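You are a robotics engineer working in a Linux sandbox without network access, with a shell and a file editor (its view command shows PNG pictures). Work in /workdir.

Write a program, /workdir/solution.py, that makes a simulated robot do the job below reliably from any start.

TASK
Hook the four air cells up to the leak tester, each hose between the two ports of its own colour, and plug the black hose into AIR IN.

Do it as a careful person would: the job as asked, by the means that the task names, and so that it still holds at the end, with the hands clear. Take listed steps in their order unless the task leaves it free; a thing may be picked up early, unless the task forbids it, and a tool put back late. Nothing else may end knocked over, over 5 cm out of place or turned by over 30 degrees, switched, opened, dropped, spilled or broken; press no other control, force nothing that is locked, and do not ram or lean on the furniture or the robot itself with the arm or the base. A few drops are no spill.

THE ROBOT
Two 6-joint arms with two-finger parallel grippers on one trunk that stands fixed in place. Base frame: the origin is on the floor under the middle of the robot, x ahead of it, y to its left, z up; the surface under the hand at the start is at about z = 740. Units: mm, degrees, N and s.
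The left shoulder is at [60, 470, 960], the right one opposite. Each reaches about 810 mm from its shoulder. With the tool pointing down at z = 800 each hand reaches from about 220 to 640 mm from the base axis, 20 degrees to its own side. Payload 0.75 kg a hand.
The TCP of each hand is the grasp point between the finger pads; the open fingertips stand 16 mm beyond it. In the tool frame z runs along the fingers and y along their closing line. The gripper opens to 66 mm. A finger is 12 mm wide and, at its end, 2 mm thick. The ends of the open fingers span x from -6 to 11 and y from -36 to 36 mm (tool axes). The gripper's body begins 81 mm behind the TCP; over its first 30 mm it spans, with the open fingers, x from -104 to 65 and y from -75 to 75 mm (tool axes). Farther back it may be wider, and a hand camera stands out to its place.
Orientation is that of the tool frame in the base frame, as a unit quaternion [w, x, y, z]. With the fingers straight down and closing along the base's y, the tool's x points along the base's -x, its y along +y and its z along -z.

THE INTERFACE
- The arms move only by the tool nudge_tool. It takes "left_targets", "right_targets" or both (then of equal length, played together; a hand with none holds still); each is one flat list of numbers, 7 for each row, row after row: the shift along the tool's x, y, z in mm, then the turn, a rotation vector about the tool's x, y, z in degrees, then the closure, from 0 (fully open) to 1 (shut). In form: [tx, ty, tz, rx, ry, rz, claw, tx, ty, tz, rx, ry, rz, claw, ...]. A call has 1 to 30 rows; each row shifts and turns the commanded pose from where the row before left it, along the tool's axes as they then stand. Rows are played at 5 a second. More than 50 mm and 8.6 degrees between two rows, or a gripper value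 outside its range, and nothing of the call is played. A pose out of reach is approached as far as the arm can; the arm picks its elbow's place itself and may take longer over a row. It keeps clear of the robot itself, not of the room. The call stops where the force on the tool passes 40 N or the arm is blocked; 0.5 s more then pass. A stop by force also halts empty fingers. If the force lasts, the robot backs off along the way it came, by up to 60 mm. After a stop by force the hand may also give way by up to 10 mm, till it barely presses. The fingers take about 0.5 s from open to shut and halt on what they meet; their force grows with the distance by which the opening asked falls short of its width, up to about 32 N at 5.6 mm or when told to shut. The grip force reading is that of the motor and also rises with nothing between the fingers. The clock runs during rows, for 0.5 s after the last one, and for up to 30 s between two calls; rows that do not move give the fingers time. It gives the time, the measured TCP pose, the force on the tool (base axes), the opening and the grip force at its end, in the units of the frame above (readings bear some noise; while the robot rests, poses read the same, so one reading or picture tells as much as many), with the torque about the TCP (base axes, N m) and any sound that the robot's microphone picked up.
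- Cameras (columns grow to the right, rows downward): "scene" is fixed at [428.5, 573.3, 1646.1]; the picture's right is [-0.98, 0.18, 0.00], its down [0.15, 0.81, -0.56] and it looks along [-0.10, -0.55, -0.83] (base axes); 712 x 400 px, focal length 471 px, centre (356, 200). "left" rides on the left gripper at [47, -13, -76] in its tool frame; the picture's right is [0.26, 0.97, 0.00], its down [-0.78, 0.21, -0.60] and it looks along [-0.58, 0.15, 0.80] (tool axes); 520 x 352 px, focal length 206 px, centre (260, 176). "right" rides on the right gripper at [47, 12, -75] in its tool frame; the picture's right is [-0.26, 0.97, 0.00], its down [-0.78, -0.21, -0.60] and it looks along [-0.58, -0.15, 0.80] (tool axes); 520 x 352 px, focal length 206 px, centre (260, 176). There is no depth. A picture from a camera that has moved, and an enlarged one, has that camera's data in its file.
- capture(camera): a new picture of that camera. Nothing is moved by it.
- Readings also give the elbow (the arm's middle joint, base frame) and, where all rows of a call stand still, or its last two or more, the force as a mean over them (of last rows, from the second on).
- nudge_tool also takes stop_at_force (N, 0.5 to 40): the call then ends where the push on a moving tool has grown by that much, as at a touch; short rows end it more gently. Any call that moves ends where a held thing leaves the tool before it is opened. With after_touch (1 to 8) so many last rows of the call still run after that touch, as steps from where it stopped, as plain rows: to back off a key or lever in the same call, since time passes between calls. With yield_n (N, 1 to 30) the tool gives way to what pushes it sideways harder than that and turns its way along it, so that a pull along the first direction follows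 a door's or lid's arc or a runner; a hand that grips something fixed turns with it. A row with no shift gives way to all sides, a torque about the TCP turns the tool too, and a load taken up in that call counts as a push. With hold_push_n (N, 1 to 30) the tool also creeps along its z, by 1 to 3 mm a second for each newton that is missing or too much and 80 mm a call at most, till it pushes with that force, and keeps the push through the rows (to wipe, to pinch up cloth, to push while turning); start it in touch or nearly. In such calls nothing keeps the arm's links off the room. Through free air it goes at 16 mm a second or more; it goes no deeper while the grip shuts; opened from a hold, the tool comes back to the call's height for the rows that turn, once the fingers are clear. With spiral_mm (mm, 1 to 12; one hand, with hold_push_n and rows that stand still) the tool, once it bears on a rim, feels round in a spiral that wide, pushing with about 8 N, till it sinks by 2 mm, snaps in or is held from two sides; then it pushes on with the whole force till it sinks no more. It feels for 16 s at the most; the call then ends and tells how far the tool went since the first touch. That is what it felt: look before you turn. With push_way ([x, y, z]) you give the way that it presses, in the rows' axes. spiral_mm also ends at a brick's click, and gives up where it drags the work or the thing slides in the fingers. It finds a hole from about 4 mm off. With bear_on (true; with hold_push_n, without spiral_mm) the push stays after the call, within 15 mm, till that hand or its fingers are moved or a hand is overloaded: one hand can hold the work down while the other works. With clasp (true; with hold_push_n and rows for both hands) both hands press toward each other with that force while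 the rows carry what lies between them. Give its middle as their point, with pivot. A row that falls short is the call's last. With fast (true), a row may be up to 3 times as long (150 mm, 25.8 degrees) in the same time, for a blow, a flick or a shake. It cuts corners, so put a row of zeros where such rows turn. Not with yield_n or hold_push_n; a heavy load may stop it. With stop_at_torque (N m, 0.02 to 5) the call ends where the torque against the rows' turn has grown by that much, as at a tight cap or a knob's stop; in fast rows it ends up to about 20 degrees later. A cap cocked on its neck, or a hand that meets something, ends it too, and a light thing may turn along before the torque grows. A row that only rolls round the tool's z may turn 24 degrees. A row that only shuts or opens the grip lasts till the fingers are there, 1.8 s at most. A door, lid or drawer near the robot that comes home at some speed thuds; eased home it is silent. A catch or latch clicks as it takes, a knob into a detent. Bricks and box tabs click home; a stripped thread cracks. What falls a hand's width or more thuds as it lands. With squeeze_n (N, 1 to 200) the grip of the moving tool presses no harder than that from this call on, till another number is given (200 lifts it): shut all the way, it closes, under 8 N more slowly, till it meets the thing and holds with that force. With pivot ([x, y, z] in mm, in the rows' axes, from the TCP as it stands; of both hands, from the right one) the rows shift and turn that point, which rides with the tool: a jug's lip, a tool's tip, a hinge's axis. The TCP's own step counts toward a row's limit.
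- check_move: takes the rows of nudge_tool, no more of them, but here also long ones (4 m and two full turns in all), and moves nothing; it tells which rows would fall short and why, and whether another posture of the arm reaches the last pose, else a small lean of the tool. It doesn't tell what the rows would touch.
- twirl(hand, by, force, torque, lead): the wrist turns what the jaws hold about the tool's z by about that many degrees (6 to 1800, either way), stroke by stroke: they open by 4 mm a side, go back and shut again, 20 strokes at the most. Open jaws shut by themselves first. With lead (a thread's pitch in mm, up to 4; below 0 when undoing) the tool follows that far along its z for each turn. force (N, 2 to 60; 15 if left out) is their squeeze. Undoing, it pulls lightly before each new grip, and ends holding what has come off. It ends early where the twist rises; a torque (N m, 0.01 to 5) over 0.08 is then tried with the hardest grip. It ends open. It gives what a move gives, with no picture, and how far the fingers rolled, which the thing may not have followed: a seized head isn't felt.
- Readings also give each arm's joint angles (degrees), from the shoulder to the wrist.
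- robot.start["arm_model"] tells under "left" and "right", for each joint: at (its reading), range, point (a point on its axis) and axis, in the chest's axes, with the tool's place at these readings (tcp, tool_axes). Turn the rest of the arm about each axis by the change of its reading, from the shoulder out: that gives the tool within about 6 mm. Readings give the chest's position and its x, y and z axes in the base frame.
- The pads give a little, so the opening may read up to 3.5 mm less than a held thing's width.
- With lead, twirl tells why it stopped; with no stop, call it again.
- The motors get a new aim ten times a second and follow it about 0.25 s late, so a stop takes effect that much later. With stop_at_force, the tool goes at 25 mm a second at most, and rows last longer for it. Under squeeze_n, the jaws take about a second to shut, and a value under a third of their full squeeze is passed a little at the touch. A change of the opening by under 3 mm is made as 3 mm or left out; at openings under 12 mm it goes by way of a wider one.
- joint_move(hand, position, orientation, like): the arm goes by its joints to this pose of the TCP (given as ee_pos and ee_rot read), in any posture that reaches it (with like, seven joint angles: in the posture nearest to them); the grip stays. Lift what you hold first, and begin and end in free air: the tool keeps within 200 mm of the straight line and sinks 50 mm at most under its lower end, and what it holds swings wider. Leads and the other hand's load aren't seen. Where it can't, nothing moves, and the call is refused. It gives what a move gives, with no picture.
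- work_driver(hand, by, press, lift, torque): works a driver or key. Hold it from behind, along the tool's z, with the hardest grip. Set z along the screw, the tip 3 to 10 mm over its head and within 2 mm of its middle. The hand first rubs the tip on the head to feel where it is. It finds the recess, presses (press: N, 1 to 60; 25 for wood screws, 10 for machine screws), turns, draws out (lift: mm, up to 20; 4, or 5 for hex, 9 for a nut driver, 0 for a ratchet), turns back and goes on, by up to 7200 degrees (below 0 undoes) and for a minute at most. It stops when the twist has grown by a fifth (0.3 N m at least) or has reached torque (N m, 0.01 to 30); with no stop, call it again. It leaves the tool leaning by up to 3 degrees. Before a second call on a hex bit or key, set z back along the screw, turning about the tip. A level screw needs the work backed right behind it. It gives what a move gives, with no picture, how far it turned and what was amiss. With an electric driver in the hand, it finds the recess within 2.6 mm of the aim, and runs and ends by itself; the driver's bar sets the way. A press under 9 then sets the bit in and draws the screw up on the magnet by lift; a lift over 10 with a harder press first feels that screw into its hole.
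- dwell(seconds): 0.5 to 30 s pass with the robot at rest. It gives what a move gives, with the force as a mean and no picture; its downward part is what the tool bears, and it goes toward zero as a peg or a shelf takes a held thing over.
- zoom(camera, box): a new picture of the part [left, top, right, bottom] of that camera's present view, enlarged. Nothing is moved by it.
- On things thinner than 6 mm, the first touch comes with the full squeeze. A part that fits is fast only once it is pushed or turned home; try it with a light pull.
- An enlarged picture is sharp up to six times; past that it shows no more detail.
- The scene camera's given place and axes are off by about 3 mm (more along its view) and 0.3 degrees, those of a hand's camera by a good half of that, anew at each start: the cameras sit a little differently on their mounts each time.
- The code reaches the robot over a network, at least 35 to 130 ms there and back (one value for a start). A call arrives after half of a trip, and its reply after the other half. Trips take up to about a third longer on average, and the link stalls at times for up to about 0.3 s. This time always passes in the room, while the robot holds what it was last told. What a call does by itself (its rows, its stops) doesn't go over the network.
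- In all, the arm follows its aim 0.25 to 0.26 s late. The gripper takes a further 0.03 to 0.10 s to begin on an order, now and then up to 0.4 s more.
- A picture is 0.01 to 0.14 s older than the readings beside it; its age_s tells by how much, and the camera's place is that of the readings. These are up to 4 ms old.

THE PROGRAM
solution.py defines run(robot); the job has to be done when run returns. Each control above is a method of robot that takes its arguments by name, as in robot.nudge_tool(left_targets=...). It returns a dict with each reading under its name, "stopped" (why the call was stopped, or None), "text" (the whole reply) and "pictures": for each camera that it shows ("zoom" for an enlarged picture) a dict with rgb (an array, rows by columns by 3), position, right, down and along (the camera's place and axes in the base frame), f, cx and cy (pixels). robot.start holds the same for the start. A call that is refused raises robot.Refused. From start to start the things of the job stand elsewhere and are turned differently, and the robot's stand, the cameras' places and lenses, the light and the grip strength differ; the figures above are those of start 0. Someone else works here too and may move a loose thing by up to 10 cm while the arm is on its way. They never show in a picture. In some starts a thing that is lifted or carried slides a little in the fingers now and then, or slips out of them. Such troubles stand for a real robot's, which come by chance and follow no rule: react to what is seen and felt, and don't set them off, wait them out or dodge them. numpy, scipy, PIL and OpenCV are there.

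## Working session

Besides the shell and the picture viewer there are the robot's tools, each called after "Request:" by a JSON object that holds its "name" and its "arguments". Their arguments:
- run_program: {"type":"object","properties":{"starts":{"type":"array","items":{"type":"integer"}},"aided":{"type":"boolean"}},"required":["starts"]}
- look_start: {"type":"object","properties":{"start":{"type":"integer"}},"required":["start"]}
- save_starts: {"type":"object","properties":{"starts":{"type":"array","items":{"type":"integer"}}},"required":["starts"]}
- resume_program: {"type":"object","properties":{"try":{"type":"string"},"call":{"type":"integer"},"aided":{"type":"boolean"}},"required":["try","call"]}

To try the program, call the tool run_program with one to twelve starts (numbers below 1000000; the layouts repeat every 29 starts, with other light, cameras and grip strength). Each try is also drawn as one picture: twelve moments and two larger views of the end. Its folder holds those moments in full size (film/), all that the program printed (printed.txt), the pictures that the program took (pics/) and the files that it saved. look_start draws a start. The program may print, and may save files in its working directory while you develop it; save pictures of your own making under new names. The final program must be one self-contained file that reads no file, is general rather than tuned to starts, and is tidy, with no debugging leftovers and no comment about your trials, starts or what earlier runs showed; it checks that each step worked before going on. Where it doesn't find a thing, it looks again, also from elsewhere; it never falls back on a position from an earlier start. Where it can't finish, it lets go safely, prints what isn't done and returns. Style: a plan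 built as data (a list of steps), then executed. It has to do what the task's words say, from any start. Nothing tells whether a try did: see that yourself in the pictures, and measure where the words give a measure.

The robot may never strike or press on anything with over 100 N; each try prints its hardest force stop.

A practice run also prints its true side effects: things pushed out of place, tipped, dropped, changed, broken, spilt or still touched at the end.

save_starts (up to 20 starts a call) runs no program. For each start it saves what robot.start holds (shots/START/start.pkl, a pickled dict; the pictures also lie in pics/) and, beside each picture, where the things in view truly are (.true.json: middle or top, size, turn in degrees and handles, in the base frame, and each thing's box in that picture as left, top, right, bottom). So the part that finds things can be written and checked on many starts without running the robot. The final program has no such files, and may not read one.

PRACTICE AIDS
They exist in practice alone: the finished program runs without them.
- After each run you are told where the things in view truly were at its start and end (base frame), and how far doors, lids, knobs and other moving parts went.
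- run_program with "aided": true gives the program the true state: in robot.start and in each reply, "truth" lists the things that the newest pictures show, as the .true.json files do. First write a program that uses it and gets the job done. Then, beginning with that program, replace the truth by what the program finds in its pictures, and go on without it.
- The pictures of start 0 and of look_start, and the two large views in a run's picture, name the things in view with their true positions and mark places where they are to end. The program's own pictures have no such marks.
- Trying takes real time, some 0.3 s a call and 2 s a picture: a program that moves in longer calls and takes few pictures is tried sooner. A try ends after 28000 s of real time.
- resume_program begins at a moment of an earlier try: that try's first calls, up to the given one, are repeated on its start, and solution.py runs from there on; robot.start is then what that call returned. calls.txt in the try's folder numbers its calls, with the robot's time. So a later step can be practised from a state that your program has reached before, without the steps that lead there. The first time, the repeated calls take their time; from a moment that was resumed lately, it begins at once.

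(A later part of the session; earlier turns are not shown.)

```bash
cd /workdir && cat dev/p5_plug.py
```

```text
# ------------------------------------------------------------ finding plugs

@dataclass(eq=False)
class End:
    """One end of a hose, and the port that it belongs in."""
    panel: Panel
    colour: str
    misses: list = field(default_factory=list)      # grasps that failed, and where
    offered: bool = False                           # whether it may have been left in the port

    def __str__(self):
        return "the %s hose's plug for the %s" % (self.colour, self.panel.name)

    @property
    def port(self):
        return self.panel.port(self.colour)

    @property
    def done(self):
        return self.colour in self.panel.plugged


def anchor(cell, end):
    """Where the hose's other end is held fast, and how far from there this end reaches; None if it is loose."""
    if end.colour == "black":
        return cell.tester.pose.apply(REGULATOR_OUTLET), 230.0
    for panel in cell.panels:
        if panel is not end.panel and end.colour in panel.plugged:
            return panel.port(end.colour).apply(-PLUG_FACE * X), 520.0
    return None


def loose_plugs(cell, view, end, height_sd, near=None):
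    """The plugs in a picture that may be this end, the likeliest first."""
    fast = anchor(cell, end)

    def allowed(points):
        fits = cell.on_bench(points)
        if near is not None:
            fits &= np.linalg.norm(points - near, axis=1) < 45
        if fast is None:
            return fits & ((cell.tester.pose.local(points)[:, 1] > -290) == (end.panel is cell.tester))
        distance = np.linalg.norm(points - view.on_level(view.project(fast[0]), BENCH + PLUG_RADIUS), axis=1)
        return fits & (distance > 28) & (distance < fast[1] + 250)

    plugs = find_plugs(view, end.colour, allowed, height_sd)
    keep("seek", view, end.colour, plugs)  #DBG
    dbg("seek", [(*np.round(plug.p, 1).tolist(), round(yaw_of(plug.R[:, 0])), round(np.degrees(plug.R[2, 0]))) for plug in plugs])  #DBG
    return plugs


def search(cell, end):
    """Yields where the plug seems to lie, with a picture of what lies round it, from ever more viewpoints."""
    panels = [end.panel]
    if end.colour != "black" and anchor(cell, end):
        panels += [panel for panel in cell.panels if panel is not end.panel]
    for panel in panels:
        view = cell.overview(panel)
        for plug in loose_plugs(cell, view, end, 0.5)[:3]:
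            yield plug, view
    for panel in panels:
        for y in np.linspace(panel.reach[0] + 90, panel.reach[1] - 90, 3):
            try:
                view = cell.look_at(panel, panel.pose.apply([-BENCH_DEPTH / 2, y, BENCH - PORT_HEIGHT]), 150, distances=(290, 240))
            except Setback:
                continue
            for plug in loose_plugs(cell, view, end, 3.0)[:2]:
                yield plug, view


def locate(cell, end):
    """The plug as a hand camera sees it from above (None if it is not found), and the points of other hoses."""
    for guess, overview in search(cell, end):
        view = cell.look_at(end.panel, guess.p, 50, yaw_of(guess.R[:, 0]))
        for plug in loose_plugs(cell, view, end, 4.0, guess.p):
            return plug, other_hoses(overview, end.colour) + np.clip(plug.p - guess.p, -15, 15)
    return None, None


def other_hoses(view, colour):
    """Points of the bench that are covered by any other colour."""
    tint = np.max([view.tint(other) for other in (*COLOURS, "black") if other != colour], 0)
    return view.on_level(np.argwhere(tint > 0.5)[:, ::-1], BENCH + HOSE_RADIUS)


# ------------------------------------------------------------ handling plugs

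@dataclass(frozen=True)
class Grasp:
    """A way to take a lying thing by its sides, with the fingertips level with its underside."""
    arm: Arm
    tilt: float
    lean: float = 0.0
    flip: float = 0.0

    def pose(self, thing, gap=TAKING_GAP, rise=0.0):
        yaw = yaw_of(thing.R[:, 0]) + self.flip
        hand = hand_turn(yaw, self.tilt, self.lean)
        floor = thing.p[2] - PLUG_RADIUS if thing.p[2] > BENCH + PLUG_RADIUS + 4 else BENCH
        height = floor - (finger_points(gap) @ hand[2]).min()
        middle = thing.p + hand[:, 2] * (height - thing.p[2]) / hand[2, 2]
        return Pose(middle + rise * turn(self.lean * heading(yaw)) @ Z, hand)

    def ease(self, cell, thing):
        """How much room the hand and the joints have at this grasp; 0 if it will not do."""
        room = cell.clearance(self.pose(thing), TAKING_GAP)
        for rise in (0, 50):
            q = self.arm.solve(self.pose(thing, rise=rise)) if room > 0 else None
            room = 0 if q is None else min(room, 2 * self.arm.room(q))
        return room

    def held(self, plug, tool=None):
        """The plug's pose in the tool frame once the pads have centred it and set it parallel to them."""
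        local = (tool or self.pose(plug)).inverse() @ plug
        return in_fingers(Pose(local.p * [1, 0, 1], level_frame(local.p, local.R[:, 0] * [1, 0, 1]).R))


def in_fingers(held):
    """The same plug in the tool frame, with its y toward the closing line and its z toward the hand."""
    axis = held.R[:, 0]
    side = -np.sign(axis[0]) * unit(Y - axis * axis[1])
    return Pose(held.p, np.column_stack([axis, side, np.cross(axis, side)]))


def plugging_pose(port, held, roll):
    """The tool pose that has the held plug home in the port, rolled about the port's axis."""
    return port @ Pose(-PLUG_FACE * X, turn(roll * X)) @ held.inverse()


def sighting_pose(port, held, roll, aside):
    """The tool pose from which the camera sees the port past the held plug and its hose."""
    home = plugging_pose(port, held, roll)
    way = port.R[:, 0]
    return home.shifted(PLUG_FACE * way - home.R[:, 2] * 48 / max(0.3, home.R[:, 2] @ way) + aside * port.R[:, 1])


def best_roll(cell, arm, port, held):
    """The roll about the port's axis that leaves the arm most at ease; None if none will do."""
    options = []
    for roll in (0, 12, -12, 24, -24, 36, -36):
        home = plugging_pose(port, held, roll)
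        if cell.clearance(home, TAKING_GAP) > 1:
            qs = [arm.solve(pose) for pose in (home, sighting_pose(port, held, roll, 0))]
            if all(q is not None for q in qs):
                options.append((min(25, *[arm.room(q) for q in qs]) - 0.2 * abs(roll), roll))
    return max(options)[1] if options else None


def plugging_grasp(cell, end, plug, shunned=()):
    """A grasp from which the plug can go straight into its port, if there is one."""
    for tilts, arm in itertools.product(((40, 34, 46), (27,)), cell.arms_for(end.panel)):
        for lean, tilt in itertools.product((0, 10, -10), tilts):
            grasp = Grasp(arm, tilt, lean)
            if grasp not in shunned and grasp.ease(cell, plug) > 5:
                if best_roll(cell, arm, end.port, grasp.held(plug)) is not None:
                    return grasp
    return None


def moving_grasp(cell, end, thing, leans, shunned=()):
    """The most upright grasp by which a plug or hose can be moved, if there is one."""
    for lean in leans:
        grasps = [Grasp(arm, tilt, side * lean, flip) for flip in (0, 180) for arm in cell.arms_for(end.panel)
                  for tilt in (0, 15, -15) for side in {1, -1 if lean else 1}]
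        eases = {grasp: min(15, grasp.ease(cell, thing)) for grasp in grasps if grasp not in shunned}
        if max(eases.values(), default=0) > 4:
            return max(eases, key=eases.get)
    return None


def line_up(cell, grasp, end, plug):
    """Hovers over a plug and measures it with the hand camera until the hand is lined up."""
    arm = grasp.arm
    arm.ask_gap(30)
    for _ in range(4):
        if grasp.ease(cell, plug) < 1:
            raise Setback("%s is out of reach" % end)
        cell.go(arm, grasp.pose(plug, rise=32))
        seen = loose_plugs(cell, arm.look(around(plug.p, 45)), end, 3.0, plug.p)
        if not seen:
            raise Setback("%s is not where it was seen" % end)
        before, plug = plug, seen[0]
        if np.linalg.norm(plug.p - before.p) < 10 and angle_between(plug.R[:, 0], before.R[:, 0]) < 10:
            return plug
    raise Setback("%s could not be measured" % end)


def pinch(grasp, thing, width):
    """Takes a thing of this width off the bench. Gives the tool's pose at the moment of the grip."""
    arm = grasp.arm
    arm.ask_gap(TAKING_GAP)
    arm.slide(grasp.pose(thing, rise=28), grasp.pose(thing, rise=14), stride=20)
    above = grasp.pose(thing, rise=12)
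    if abs(above.local(arm.tool().p)[1]) > 1.5:
        arm.slide(above)
    dbg("above", above.local(arm.tool().p))  #DBG
    arm.slide(grasp.pose(thing).shifted(-2 * Z), stride=8, free=False)
    dbg("down", arm.tool().p - grasp.pose(thing).p, arm.reply[arm.side + "_force"])  #DBG
    if abs(grasp.lean) > 12:        # the lower finger rises as it closes, so the hand follows it down
        arm.ask_gap(width + 3)
        arm.slide(grasp.pose(thing, width).shifted(-3 * Z), free=False)
    arm.grip(0)
    tool = arm.tool()
    dbg("shut", tool.p - grasp.pose(thing).p, arm.gap)  #DBG
    arm.slide(grasp.pose(thing, rise=45), stride=20)
    dbg("lifted", arm.gap)  #DBG
    return tool


def holds_plug(arm):
    return arm.claw == 1 and abs(arm.gap - 2 * PLUG_RADIUS + 1.5) < 2.5


def measure_held(arm, colour, held):
    """Measures the plug in the fingers. Gives its pose in the tool frame, or None if it is not made out."""
    view = arm.look(around(arm.tool().apply(held.p), 24))
    hidden = among_fingers(view, 2 * PLUG_RADIUS, 60 if colour == "black" else 0)

    def prior(pose):
        local = view.tool.inverse() @ pose
        return [*((local.p - held.p * [1, 0, 1]) / [4, 1.2, 4]), np.degrees(local.R[1, 0]) / 2,
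                np.degrees(local.R[:, 0] @ held.R[:, 2]) / 10]

    fits = []
    for slide, pitch in ((0, 0), (5, 0), (-5, 0), (0, 15), (0, -15)):
        guess = view.tool @ held.varied([slide, 0, 0, 0, pitch, 0])
        fits.append(fit_plug(view, colour, guess, prior, (4, 2.5, 1.5, 0.8, 0.5), hidden))
        if fits[-1][1] > 0.7:
            break
    plug, agreement = max(fits, key=lambda fit: fit[1])
    local = view.tool.inverse() @ plug
    keep("held", view, colour, [plug], held=held)  #DBG
    dbg("held", agreement, len(fits), local.p, "was", held.p, "yaw", np.degrees(local.R[1, 0]), "tilt", np.degrees(np.arcsin(local.R[2, 0])), "gap", arm.gap)  #DBG
    return in_fingers(local) if agreement > 0.4 else None


def push_home(arm, port, held, roll):
    """Feeds the nipple into the hole and presses straight. Tells whether the plug snapped in."""
    way = port.R[:, 0]
    home = plugging_pose(port, held, roll)

    def tip():
        return port.local(arm.tool().apply(held.apply(PLUG_TIP * X)))

    def at(depth):
        return arm.near(home.shifted((depth - PLUG_TIP + PLUG_FACE) * way))

    for depth in (-10, -6.5, -3.5, -3, -3, -2.5) if tip()[0] < -3 else ():
        arm.move(at(depth))
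        dbg("align", depth, tip(), arm.reply[arm.side + "_force"])  #DBG
        if depth > -4 and np.linalg.norm(tip()[1:]) < 0.8:
            break
    force, trim = 0.0, np.zeros(6)
    for _ in range(20):
        depth = tip()[0]
        goal = at(depth + 2.5)
        try:
            arm.send([goal + arm.lead(goal - arm.q) + arm.strain(port.p, force * way) + trim])
        except Setback:
            force = np.inf
        dbg("push", force, tip(), arm.reply[arm.side + "_force"], "snap" in arm.reply["text"])  #DBG
        if "snap" in arm.reply["text"]:
            return True
        trim += 0.5 * (at(tip()[0]) - arm.q)
        force += 3.5 if tip()[0] - depth < 1.5 else 0
        if force > (34 if tip()[0] > 3 else 12) or tip()[0] > 22:
            break
    return False


def let_go(arm, away):
    """Eases the push, opens the fingers and draws the hand away."""
    arm.move(arm.q, free=False)
    arm.grip(TAKING_GAP)
    arm.slide(arm.tool().shifted(away))


def insert(cell, arm, end, held):
    """Carries the held plug to its port and pushes it home, measuring both anew for each go."""
    port, aside = end.port, 22 if end.panel is cell.tester else -22
    for _ in range(4):
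        roll = best_roll(cell, arm, port, held)
        if roll is None:
            raise Setback("%s sits badly in the fingers" % end)
        cell.go(arm, sighting_pose(port, held, roll, aside))
        if not holds_plug(arm):
            raise Setback("%s has left the fingers" % end)
        measured = measure_held(arm, end.colour, held)
        view = arm.look(around(port.p, 30))
        disc = fit_disc(view, end.colour, port, 6)
        keep("port", view, end.colour, marks=[port.p] + ([disc.p] if disc else []), port=port)  #DBG
        dbg("port", disc and disc.p - port.p, "roll", roll)  #DBG
        held, port, aside = measured or held, disc or port, -aside
        if measured is None or (disc is None and port is end.port):
            continue
        home = plugging_pose(port, held, roll)
        if cell.clearance(home, 2 * PLUG_RADIUS) < 0 or arm.solve(home) is None:
            continue
        way, up = port.R[:, 0], port.R @ turn(roll * X) @ Z
        arm.slide(home.shifted(-34 * way + 8 * up), home.shifted(-28 * way))
        end.offered = True
        if push_home(arm, port, held, roll):
            return let_go(arm, -8 * way + 45 * up)
        arm.slide(arm.tool().shifted(-8 * way), home.shifted(-30 * way), stride=6, free=False)
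    raise Setback("%s did not snap in" % end)


def standing_out(cell, end):
    """Looks at a port: how far its plug stands out from home, or None if it holds none."""
    port = end.port
    view = cell.look_at(end.panel, port.apply(-12 * X), 35, tilts=(35, 25, 45, 15), distances=(150, 200))
    port = fit_disc(view, end.colour, port, 4) or port

    def prior(pose):
        return [*(port.local(pose.p)[1:] / 0.8), *(np.degrees(pose.R[:, 0] @ port.R)[1:] / 2.5)]

    plug, agreement = max((fit_plug(view, end.colour, port.varied([-PLUG_FACE - out, 0, 0, 0, 0, 0]), prior, (3, 1.5, 0.8))
                           for out in (0, 5, 10)), key=lambda fit: fit[1])
    keep("seat", view, end.colour, [plug], port=end.port)  #DBG
    dbg("seat", end.colour, agreement, port.local(plug.p) + PLUG_FACE * X, port.p - end.port.p)  #DBG
    return -port.local(plug.p)[0] - PLUG_FACE if agreement > 0.4 else None


def press_in(cell, end, out):
    """Takes hold of a plug that stands out of its port and pushes it home."""
    port = end.port
    way = port.R[:, 0]
    for arm in cell.arms_for(end.panel):
        held = Grasp(arm, TILT).held(level_frame((BENCH + PLUG_RADIUS) * Z, X))
        roll = best_roll(cell, arm, port, held)
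        if roll is not None:
            pose, up = plugging_pose(port, held, roll).shifted(-out * way), port.R @ turn(roll * X) @ Z
            arm.ask_gap(TAKING_GAP + 4)
            cell.go(arm, pose.shifted(-8 * way + 45 * up))
            arm.slide(pose.shifted(15 * up), pose, stride=10, free=False)
            arm.grip(0)
            snapped = holds_plug(arm) and push_home(arm, port, measure_held(arm, end.colour, held) or held, roll)
            let_go(arm, -8 * way + 45 * up)
            return snapped
    return False


def lying_places(cell, end, plug, others):
    """Poses on the free bench that the plug may be moved to, the handiest first."""
    x, y, _ = cell.tester.pose.local(plug.p)
    spots = cell.tester.pose.apply([(u, y + v, BENCH + PLUG_RADIUS - PORT_HEIGHT)
                                    for u in np.arange(-BENCH_DEPTH + 45, -85, 12) for v in np.arange(-240, 241, 20)])
    fast = anchor(cell, end)
    if fast:
        spots = spots[np.linalg.norm(spots - fast[0], axis=1) < max(fast[1], np.linalg.norm(plug.p - fast[0]) - 10)]
    tree = cKDTree(np.vstack([others, np.zeros(3)])[:, :2])
    places = []
    for yaw in range(-90, 91, 15):
        axis = heading(yaw)
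        gaps = np.min([tree.query((spots + s * axis)[:, :2])[0] for s in (-22, 0, 18)], 0)
        moves = spots - plug.p
        costs = (np.linalg.norm(moves, axis=1) + 1.5 * np.maximum(0, -moves @ plug.R[:, 0])
                 + 2 * angle_between(axis, plug.R[:, 0]) + 12 * np.maximum(0, 24 - gaps))
        places += [(cost, spot, axis) for cost, spot in zip(costs, spots)]
    return (level_frame(spot, axis) for _, spot, axis in sorted(places, key=lambda place: place[0]))


def lay_down(cell, arm, end, held, plug, others):
    """Lays the held plug, which came from the pose plug, where it can be taken for plugging in."""
    taker = cell.arms[end.panel.hand]
    for place in lying_places(cell, end, plug, others):
        if all(Grasp(taker, TILT).ease(cell, place.varied([0, 0, 0, 0, 0, yaw])) > 15 for yaw in (10, -10)):
            pose = place @ held.inverse()
            pose = pose.shifted(max(0, BENCH + 1 - pose.apply(finger_points(TAKING_GAP))[:, 2].min()) * Z)
            if cell.clearance(pose, TAKING_GAP) > 8 and arm.solve(pose) is not None:
                dbg("lay", place.p, yaw_of(place.R[:, 0]))  #DBG
                cell.go(arm, pose.shifted(25 * Z))
                arm.slide(pose, stride=10, free=False)
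                return let_go(arm, 45 * Z)
    raise Setback("there is no place to lay %s" % end)
```

```bash
cd /workdir && cat dev/p6_plan.py dev/dbg.py dev/build.py tmp/lib.py
```

```text
# ------------------------------------------------------------------ the job

def survey(cell, panel):
    cell.survey(panel)


def connect(cell, end):
    """Brings a hose's end into its port, by way of a handier place on the bench if need be."""
    if end.offered and seat(cell, end):
        return
    for _ in range(3):
        plug, others = locate(cell, end)
        if plug is None:
            raise Setback("%s was not found" % end)
        missed = [grasp for grasp, place in end.misses if np.linalg.norm(place - plug.p) < 25]
        direct = plugging_grasp(cell, end, plug, missed) if len(missed) < 2 else None
        grasp = direct or moving_grasp(cell, end, plug, (0, 12, 20, 28, 35, 42), missed)
        if grasp is None:
            raise Setback("%s cannot be gripped where it lies" % end)
        arm = grasp.arm
        dbg("GRASP", arm.side, grasp.tilt, grasp.lean, grasp.flip, "direct" if direct else "move", "ease", grasp.ease(cell, plug))  #DBG
        end.misses.append((grasp, plug.p))
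        plug = line_up(cell, grasp, end, plug)
        held = grasp.held(plug, pinch(grasp, plug, 2 * PLUG_RADIUS))
        if not holds_plug(arm):
            raise Setback("%s is not in the fingers" % end)
        try:
            if direct:
                insert(cell, arm, end, held)
        finally:
            if holds_plug(arm):
                lay_down(cell, arm, end, held, plug, others)
        if direct:
            end.panel.plugged.add(end.colour)
            return check(cell, end)
    raise Setback("%s could not be laid ready" % end)


def seat(cell, end):
    """Tells whether the end's port holds its plug, pushing that home first if it stands out."""
    out = standing_out(cell, end)
    if out is not None and (out > 3 or not end.done):
        end.panel.plugged.discard(end.colour)
        snapped = press_in(cell, end, max(out, 0))
        out = standing_out(cell, end)
        if out is not None and out > (3 if snapped else 1.5):
            raise Setback("%s does not go home" % end)
    if out is None:
        end.panel.plugged.discard(end.colour)
    else:
        end.panel.plugged.add(end.colour)
    return end.done


def check(cell, end):
    if not seat(cell, end):
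        raise Setback("%s is not in its port" % end)


def secure(cell, end):
    """Looks once more at an end, and connects it anew if it has come out."""
    end.offered = True
    connect(cell, end)


def withdraw(cell):
    """Lets go of anything that is still held, just over the bench, and parks both arms."""
    for arm in cell.arms.values():
        try:
            if arm.claw == 1:
                tool = arm.tool()
                low = tool.shifted((BENCH + 22 - tool.p[2]) * Z)
                if arm.gap > 3 and cell.clearance(low) > 5:
                    arm.slide(low, free=False)
                let_go(arm, 40 * Z)
            cell.park(arm)
        except Setback:
            arm.jump(cell.raised(arm, arm.q))
            arm.jump(arm.rest)


@dataclass
class Step:
    stage: int
    action: callable
    subject: object
    failures: int = 0


def plugging_order(cell, panel):
    """The ends for a panel: first those that others would bury, then so that no hose crosses a free port."""
    view = cell.overview(panel)
    ends = [End(panel, colour) for colour in COLOURS]
    cramped = [end for end in ends for plug in loose_plugs(cell, view, end, 0.5)[:1] if panel.pose.local(plug.p)[0] > -95]
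    return sorted(ends, key=lambda end: (end not in cramped, panel.slots[end.colour] * cell.arms[panel.hand].sign))


def execute(cell, plan, most_failures):
    """Carries out the steps. One that fails is put back to the end of its stage. Gives those left undone."""
    undone = []
    while plan:
        step = plan.pop(0)
        dbg("=====", step.action.__name__, step.subject, step.failures, "t", max(a.reply["time"] for a in cell.arms.values()))  #DBG
        try:
            step.action(cell, step.subject)
        except (Setback, cell.robot.Refused) as setback:
            dbg("SETBACK", setback)  #DBG
            print("setback:", setback)  #DBG
            withdraw(cell)
            step.failures += 1
            if step.failures < most_failures:
                plan.insert(sum(other.stage <= step.stage for other in plan), step)
            else:
                undone.append(setback)
    return undone


def run(robot):
  try:  #DBG
    cell = Cell(robot)
    undone = execute(cell, [Step(0, survey, panel) for panel in cell.panels], 3)
    if not undone:
        hoses = [end for panel in cell.panels for end in plugging_order(cell, panel)]
        supply = End(cell.tester, "black")
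        plan = [*[Step(1, connect, end) for end in hoses], Step(2, connect, supply),
                *[Step(3, secure, end) for end in (supply, *hoses)]]
        undone = execute(cell, plan, 3)
    withdraw(cell)
    for setback in undone:
        print("Not done:", setback)
    print("time", max(a.reply["time"] for a in cell.arms.values()))  #DBG
  finally: dump()  #DBG

import pickle, time
TRACE = []
np.set_printoptions(suppress=True, linewidth=200, precision=2)
def trace(*a):
    TRACE.append(tuple(x.copy() if isinstance(x, np.ndarray) else ({k: v for k, v in x.items() if k != 'pictures'} if isinstance(x, dict) else x) for x in a))
LOGF = []
def dbg(*a):
    if not LOGF: LOGF.append(open('dbg.txt', 'w'))
    print(*[('%.2f' % x if isinstance(x, (float, np.floating)) else x) for x in a], file=LOGF[0], flush=True)
NPIC = [0]
def keep(tag, view, colour=None, plugs=(), marks=(), **more):
    NPIC[0] += 1
    im = view.rgb.astype(np.uint8).copy()
    for plug in plugs:
        if plug is None: continue
        pts, _ = plug_outline(view, plug)
        for p in view.project(plug.apply(np.vstack([pts, PLUG_TIP * X]))): cv2.circle(im, tuple(int(round(np.clip(a, -9e3, 9e3))) for a in p), 1, (255, 0, 255), -1)
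    for m in marks: cv2.circle(im, tuple(int(round(np.clip(a, -9e3, 9e3))) for a in view.project(m)), 1, (0, 255, 255), -1)
    cv2.imwrite('v%03d_%s.jpg' % (NPIC[0], tag), im[..., ::-1])
    pk = lambda q: None if q is None else (q.p, q.R)
    TRACE.append(('view', NPIC[0], tag, dict(rgb=view.rgb.astype(np.uint8), f=view.f, centre=view.centre, pose=pk(view.pose), tool=pk(view.tool), joints=view.joints, colour=colour, plugs=[pk(q) for q in plugs], **{k: pk(v) if isinstance(v, Pose) else v for k, v in more.items()})))
    dbg('  pic', NPIC[0], tag)
def dump():
    pickle.dump(TRACE, open('trace.pkl', 'wb'))
import sys,re
final='final' in sys.argv
job=[a for a in sys.argv[1:] if a.endswith('.py')] or ['p4_job.py','p5_plug.py','p6_plan.py']
parts=['p1_geo.py','p2_vis.py','p3_arm.py']+job
s=''.join(open('/workdir/dev/'+p).read() for p in parts)
if final: s=''.join(l for l in s.splitlines(True) if not l.rstrip().endswith('#DBG'))
else: s+=open('/workdir/dev/dbg.py').read()
compile(s,'solution.py','exec'); open('/workdir/solution.py','w').write(s); open('/workdir/tmp/sol.py','w').write(s)
import sol
from sol import *
sol.keep=lambda *a,**k:None; sol.dbg=lambda *a:None
class Rb:
    def __init__(s,st): s.start=st
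def start(n): return pickle.load(open(f'/workdir/shots/{n}/start.pkl','rb'))
def load(run): return pickle.load(open(f'/workdir/runs/{run}/trace.pkl','rb'))
def mkview(d):
    p,R=d['pose']
    v=View(dict(rgb=d['rgb'],f=d['f'],cx=d['centre'][0]+.5,cy=d['centre'][1]+.5,position=p,right=R[:,0],down=R[:,1],along=R[:,2]))
    v.tool=d['tool'] and Pose(*d['tool']); v.joints=d['joints']; return v
def views(T,tag=''): return [(e[1],e[2],mkview(e[3]),e[3]) for e in T if e[0]=='view' and e[2].startswith(tag)]
def mkcell(T):
    c=Cell(Rb(start(0))); e=[e for e in T if e[0]=='state'][-1]
    for a,(o,m) in zip(c.arms.values(),e[1]): a.offsets,a.mount_error=o,m
    for P,(p,R,s) in zip(c.panels,e[2]): P.pose,P.slots=Pose(p,R),s
    return c
```

```bash
cd /workdir && ls runs | tail -8; ls runs/014* | head -30; d=$(ls -d runs/014*| head -1); grep -n "push\|align\|port \|held \|=====" $d/dbg.txt | head -130
```

```text
010_start25
011_start14
012_start20
012_start8
013_start20
014_start0
014_start14
014_start8
runs/014_start0:
calls.txt
dbg.txt
film
film.png
pics
printed.txt
solution.py
trace.pkl
v001_survey.jpg
v002_cal.jpg
v003_cal.jpg
v004_cal.jpg
v005_cal.jpg
v006_cal.jpg
v007_cal.jpg
v008_survey.jpg
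v009_cal.jpg
v010_cal.jpg
v011_cal.jpg
v012_cal.jpg
v013_cal.jpg
v014_cal.jpg
v015_seek.jpg
v016_seek.jpg
v017_seek.jpg
v018_seek.jpg
v019_seek.jpg
v020_seek.jpg
v021_seek.jpg
1:===== survey the tester 0 t 0.00
15:===== survey the rack 0 t 24.20
45:===== connect the blue hose's plug for the tester 0 t 57.70
70:held 1.00 1 [0.48 0.12 9.9 ] was [-0.54  0.   12.57] yaw 0.56 tilt 39.25 gap 14.80
72:port [ 3.37  0.76 -1.09] roll -24
73:align -10 [-10.04   0.    -0.39] [-9.7, 16.0, 5.9]
74:align -6.50 [-5.68  0.16 -0.27] [-9.0, 16.6, 7.2]
75:align -3.50 [-3.39 -0.33 -0.23] [-9.4, 16.7, 6.8]
76:push 0.00 [-2.24 -0.74 -0.24] [-9.5, 13.7, 5.0] False
77:push 3.50 [-2.1  -1.03 -0.58] [-15.5, 19.0, 5.6] False
78:push 7.00 [-2.06 -0.57 -1.85] [-2.2, -13.8, -0.5] False
79:push 10.50 [-2.06 -0.31 -1.96] [-16.0, 6.1, 0.5] False
82:===== connect the green hose's plug for the tester 0 t 129.90
107:held 0.94 1 [1.61 0.08 9.24] was [ 0.53 -0.    9.93] yaw -0.21 tilt 36.58 gap 14.60
109:port [ 2.19  1.07 -0.84] roll -12
110:align -10 [-7.7  -0.11  0.51] [-9.6, 16.1, 3.6]
111:align -6.50 [-6.84 -0.96  0.2 ] [-9.7, 17.0, 4.0]
112:align -3.50 [-3.48 -1.5   1.03] [-3.0, 4.2, -5.0]
113:align -3 [-2.7  -0.44  0.4 ] [3.1, -1.8, 3.4]
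114:push 0.00 [-1.91 -0.42 -2.31] [-11.6, 17.8, 6.0] False
115:push 3.50 [-1.92 -1.19 -1.79] [-6.4, -1.5, -7.0] False
116:push 7.00 [-1.91 -1.67 -1.27] [0.9, -18.6, -9.6] False
117:push 10.50 [-2.05 -0.64 -0.9 ] [-11.1, -1.5, -10.5] False
120:===== connect the yellow hose's plug for the tester 0 t 202.30
133:held 0.98 1 [2.7  0.07 7.54] was [ 1.97 -0.    8.02] yaw -0.42 tilt 39.57 gap 14.60
135:port [0.61 1.21 0.22] roll 0
136:align -10 [-8.44  0.2   0.42] [-9.7, 13.9, 5.9]
137:align -6.50 [-6.94  0.11 -0.01] [-8.3, 15.3, 3.5]
138:align -3.50 [-2.84  0.49 -0.61] [-8.7, 12.0, 4.8]
139:push 0.00 [0.59 0.58 0.11] [-9.9, 15.5, 5.3] False
140:push 0.00 [2.69 0.52 0.17] [-14.7, 19.4, 8.8] False
141:push 0.00 [4.28 0.54 0.15] [-15.6, 17.1, 9.3] False
142:push 0.00 [4.77 0.5  0.15] [-15.0, 17.0, 9.3] False
143:push 3.50 [6.   0.6  0.23] [-18.3, 16.9, 10.9] False
144:push 7.00 [6.39 0.55 0.3 ] [-23.5, 17.9, 9.3] False
145:push 10.50 [7.14 0.47 0.55] [-25.8, 16.7, 10.8] False
146:push 14.00 [8.9  0.64 0.18] [-27.5, 16.7, 8.5] False
147:push 14.00 [10.81  0.6   0.33] [-28.3, 15.2, 9.0] True
150:===== connect the red hose's plug for the tester 0 t 235.20
163:held 0.95 1 [1.61 0.08 8.78] was [ 0.45 -0.   10.97] yaw 0.12 tilt 37.90 gap 14.30
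165:port [-0.23  0.89  0.43] roll 12
166:align -10 [-10.91   1.64  -0.46] [-9.2, 11.3, 5.4]
167:align -6.50 [-5.84 -1.36  0.41] [-8.9, 12.0, 5.0]
168:align -3.50 [-2.9   0.55  0.44] [-6.5, 7.7, 3.9]
169:push 0.00 [-0.1   0.56 -0.28] [-9.2, 13.2, 5.9] False
170:push 0.00 [ 1.27  0.69 -0.37] [-12.3, 16.9, 6.4] False
171:push 3.50 [ 3.92  0.89 -0.26] [-15.8, 15.1, 7.1] False
172:push 3.50 [ 5.7   0.71 -0.44] [-17.8, 13.6, 9.6] False
173:push 3.50 [ 5.99  0.76 -0.43] [-19.5, 15.8, 9.3] False
174:push 7.00 [ 6.42  0.62 -0.44] [-22.9, 16.3, 10.2] False
175:push 10.50 [ 7.14  0.57 -0.5 ] [-24.5, 13.4, 9.8] False
176:push 14.00 [ 9.47  0.76 -0.28] [-26.1, 12.6, 7.6] False
177:push 14.00 [11.05  0.77 -0.17] [-27.8, 16.8, 6.4] True
180:===== connect the yellow hose's plug for the rack 0 t 272.10
193:held 0.97 1 [ 3.02 -0.23 12.51] was [ 2.12 -0.   14.55] yaw -0.30 tilt 38.33 gap 14.60
195:port [ 0.24 -0.08 -0.3 ] roll -12
196:align -10 [-11.24  -1.38  -1.24] [-7.2, -8.2, 5.4]
197:align -6.50 [-6.34 -0.16 -0.26] [-6.2, -8.3, 5.2]
198:align -3.50 [-2.92 -0.03 -0.55] [-7.0, -8.2, 5.1]
199:push 0.00 [-0.8   0.47 -0.16] [-6.2, -8.4, 4.6] False
200:push 0.00 [ 1.54  0.21 -0.28] [-9.1, -7.4, 5.9] False
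201:push 0.00 [ 2.38  0.41 -0.14] [-9.0, -7.4, 7.3] False
202:push 3.50 [ 3.52  0.3  -0.04] [-11.0, -7.4, 5.7] False
203:push 7.00 [6.17 0.23 0.02] [-12.6, -4.0, 6.3] False
204:push 7.00 [6.62 0.28 0.12] [-17.6, -10.0, 4.7] False
205:push 10.50 [ 7.85  0.24 -0.32] [-21.2, -9.2, 6.0] False
206:push 14.00 [ 8.12  0.22 -0.28] [-26.1, -9.9, 6.4] False
207:push 17.50 [10.41  0.05 -0.19] [-22.3, -4.1, 4.4] False
208:push 17.50 [11.63  0.29 -0.3 ] [-26.0, -8.8, 3.1] True
211:===== connect the blue hose's plug for the rack 0 t 310.20
224:held 0.95 1 [ 3.13 -0.36 10.44] was [ 2.14 -0.   11.85] yaw 0.37 tilt 33.95 gap 14.60
226:port [ 0.41 -0.37 -0.27] roll -24
227:align -10 [-10.13   0.59   0.95] [-0.5, 1.2, -8.7]
228:align -6.50 [-7.47 -1.2  -0.74] [-6.8, -5.1, 5.6]
229:align -3.50 [-3.32 -0.5  -0.26] [-7.9, -6.0, 4.8]
230:push 0.00 [-1.22 -0.62 -0.55] [-7.8, -5.4, 5.7] False
231:push 0.00 [ 0.51  0.58 -1.25] [-7.5, -5.3, 4.6] False
232:push 0.00 [ 0.77  0.51 -1.36] [-7.5, -1.5, -7.5] False
233:push 3.50 [3.68 0.54 0.5 ] [-7.0, 1.5, -0.1] False
234:push 3.50 [5.41 0.44 0.17] [-12.8, -4.5, 5.7] False
235:push 3.50 [6.8  0.38 0.24] [-15.6, -3.8, 7.1] False
236:push 7.00 [7.94 0.5  0.1 ] [-20.0, -5.3, 7.5] False
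237:push 10.50 [9.2  0.47 0.15] [-23.8, -2.5, 9.3] False
238:push 14.00 [11.41  0.4   0.1 ] [-24.9, -3.0, 6.8] False
239:push 14.00 [13.13  0.57  0.19] [-24.3, -3.9, 7.0] True
242:===== connect the red hose's plug for the rack 0 t 347.40
255:held 0.92 1 [ 1.53 -0.23 11.54] was [ 0.46 -0.   13.86] yaw -0.81 tilt 40.54 gap 14.60
257:port [ 0.15  0.09 -0.2 ] roll -12
258:align -10 [-10.47  -0.43   0.27] [-1.1, 1.0, -9.3]
259:align -6.50 [-6.41  0.2   0.15] [-6.9, -5.2, 6.0]
260:align -3.50 [-4.13 -1.18 -0.84] [-7.2, -5.7, 6.1]
261:align -3 [-2.97 -0.6  -1.05] [-2.7, -1.9, -4.3]
262:align -3 [-4.14 -0.47 -0.49] [7.3, 7.3, -9.7]
263:push 0.00 [-2.31  0.19 -0.53] [-7.2, -5.1, 4.4] False
264:push 0.00 [-0.1   0.51 -0.73] [-6.9, -5.3, 5.0] False
265:push 0.00 [ 0.16 -0.06 -1.19] [-6.8, -2.0, -2.8] False
266:push 3.50 [2.08 0.13 0.2 ] [-4.5, 0.9, -10.8] False
267:push 3.50 [ 3.43 -0.11  0.12] [-12.8, -5.8, 7.4] False
268:push 7.00 [5.31 0.03 0.41] [-10.6, -2.4, 4.4] False
269:push 7.00 [ 6.66 -0.02  0.13] [-15.9, -4.8, 6.4] False
270:push 10.50 [ 7.41 -0.17 -0.07] [-19.6, -6.9, 6.6] False
271:push 14.00 [ 8.02  0.03 -0.01] [-24.5, -6.8, 7.8] False
272:push 17.50 [10.06 -0.02  0.24] [-23.0, -2.7, 5.2] False
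273:push 17.50 [12.14 -0.02  0.04] [-25.8, -5.2, 5.1] True
276:===== connect the green hose's plug for the rack 0 t 388.70
289:held 0.97 1 [ 0.82 -0.37 14.54] was [ 0.88 -0.   14.3 ] yaw -1.02 tilt 40.19 gap 14.80
291:port [ 0.1  -0.21  0.15] roll -24
292:align -10 [-9.39  0.06  0.64] [-7.1, -1.7, 5.3]
293:align -6.50 [-6.    0.42  0.33] [-7.0, -2.1, 5.9]
294:align -3.50 [-4.03  0.36  0.06] [-6.9, -3.3, 6.5]
295:push 0.00 [-1.95  0.88 -0.88] [-7.6, -2.7, 6.4] False
296:push 0.00 [-0.05  0.14 -0.1 ] [-1.3, 1.4, -5.9] False
297:push 0.00 [1.28 0.46 0.17] [-6.3, -0.3, 4.8] False
298:push 3.50 [3.9  0.42 0.39] [-12.4, -1.6, 6.6] False
299:push 3.50 [5.69 0.19 0.26] [-14.2, 0.2, 7.3] False
300:push 3.50 [7.45 0.07 0.25] [-16.4, -1.0, 8.5] False
301:push 3.50 [8.17 0.2  0.18] [-18.4, -0.9, 11.9] False
302:push 7.00 [8.93 0.39 0.03] [-20.1, 1.1, 11.1] False
303:push 10.50 [ 9.1   0.29 -0.1 ] [-27.3, -2.4, 10.5] False
304:push 14.00 [10.67  0.09  0.02] [-24.9, -0.1, 10.7] False
305:push 14.00 [12.16  0.19  0.24] [-24.6, -0.5, 7.1] True
308:===== connect the blue hose's plug for the tester 1 t 430.10
323:held 1.00 1 [2.06 0.04 8.34] was [ 1.15 -0.    7.37] yaw 0.78 tilt 38.90 gap 14.80
325:port [ 3.24  1.51 -1.03] roll -24
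328:===== connect the green hose's plug for the tester 1 t 471.00
343:held 0.93 1 [ 2.15 -0.03  5.06] was [ 0.78 -0.    7.22] yaw 1.06 tilt 38.57 gap 14.80
345:port [ 2.    1.15 -0.65] roll -12
348:===== connect the blue hose's plug for the tester 2 t 509.30
363:held 1.00 1 [ 0.39  0.15 10.27] was [ 0.01  0.   10.93] yaw 0.20 tilt 38.66 gap 14.60
365:port [ 3.28  1.36 -1.15] roll -24
```

```bash
cd /workdir; ls shots/1/pics; cat tmp/m.py; python3 - <<'E'
import cv2,numpy as np
ims=[]
for n in (1,11,15,16,24,14):
    im=cv2.imread(f'shots/{n}/pics/000_scene.png')
    im=cv2.resize(im[60:340,130:620],None,fx=1.6,fy=1.6,interpolation=cv2.INTER_CUBIC)
    cv2.putText(im,str(n),(5,25),0,0.9,(0,0,255),2); ims.append(im)
cv2.imwrite('tmp/odd.png',np.vstack([np.hstack(ims[i:i+2]) for i in (0,2,4)]))
E
cat tmp/t21.py
```

```text
000_left.json
000_left.png
000_left.true.json
000_right.json
000_right.png
000_right.true.json
000_scene.json
000_scene.png
000_scene.true.json
import sys, numpy as np, cv2
from PIL import Image
# usage: m.py out cols scale files...
out,cols,sc=sys.argv[1],int(sys.argv[2]),float(sys.argv[3]); fs=sys.argv[4:]
ims=[]
for f in fs:
    a=np.array(Image.open(f).convert('RGB'))
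    a=cv2.resize(a,(int(520*sc),int(352*sc)),interpolation=cv2.INTER_AREA if sc<1 else cv2.INTER_CUBIC) if a.shape[1]==520 else cv2.resize(a,(int(520*sc),int(520*sc*a.shape[0]/a.shape[1])),interpolation=cv2.INTER_AREA)
    c=np.zeros((int(352*sc),int(520*sc),3),np.uint8); h=min(c.shape[0],a.shape[0]); c[:h]=a[:h]
    cv2.putText(c,f.split('/')[-1][:-4],(3,12),0,.42,(255,0,255),1); ims.append(c)
while len(ims)%cols: ims.append(ims[0]*0)
Image.fromarray(np.vstack([np.hstack(ims[i:i+cols]) for i in range(0,len(ims),cols)])).save(out)
import sys; sys.path.insert(0,'tmp')
from lib import *
import json,glob,time
T=load('012_start8'); c=mkcell(T)
t0,r0=c.tester.pose,c.rack.pose
for a in c.arms.values(): a.offsets[:]=0
for n in range(29):
    L=json.load(open(glob.glob(f'shots/{n}/pics/*scene*.true.json')[0]))['things']
    bh=[t for t in L if t['name']=='black hose'][0]; cs=np.array(bh['corners']); out=cs[cs[:,2].argmax()]
    mid=out-[-8,248,0]; mid[2]=785
    c.tester.pose=Pose(mid,np.eye(3)); c.rack.pose=Pose(mid+[0,-352,0],np.eye(3))
    s=[];t=time.time()
    for th in L:
        if 'plug' not in th['name']: continue
        col=th['name'].split()[0]; p=np.array(th['centre'],float)
        cs=np.array([h for h in L if h['name']==col+' hose'][0]['corners']); e=cs[np.linalg.norm(cs-p,axis=1).argmin()]
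        ax=p-e if np.linalg.norm(p-e)<26 else np.array([1.,0,0]) if col=='black' else np.array([0,np.sign(p[1]+200),0])
        plug=level_frame(p,ax); P=c.tester if p[1]>-200 else c.rack; end=End(P,col)
        g=plugging_grasp(c,end,plug); tag=''
        if g is None: g=moving_grasp(c,end,plug,(0,12,20,28,35,42)); tag='M'
        s.append(col[:3]+':'+('NONE' if g is None else '%s%s%d/%d%s'%(tag,g.arm.side[0],g.tilt,g.lean,'f' if g.flip else '')))
    print(n,mid[:2],' '.join(s),'%.1f'%(time.time()-t))
```

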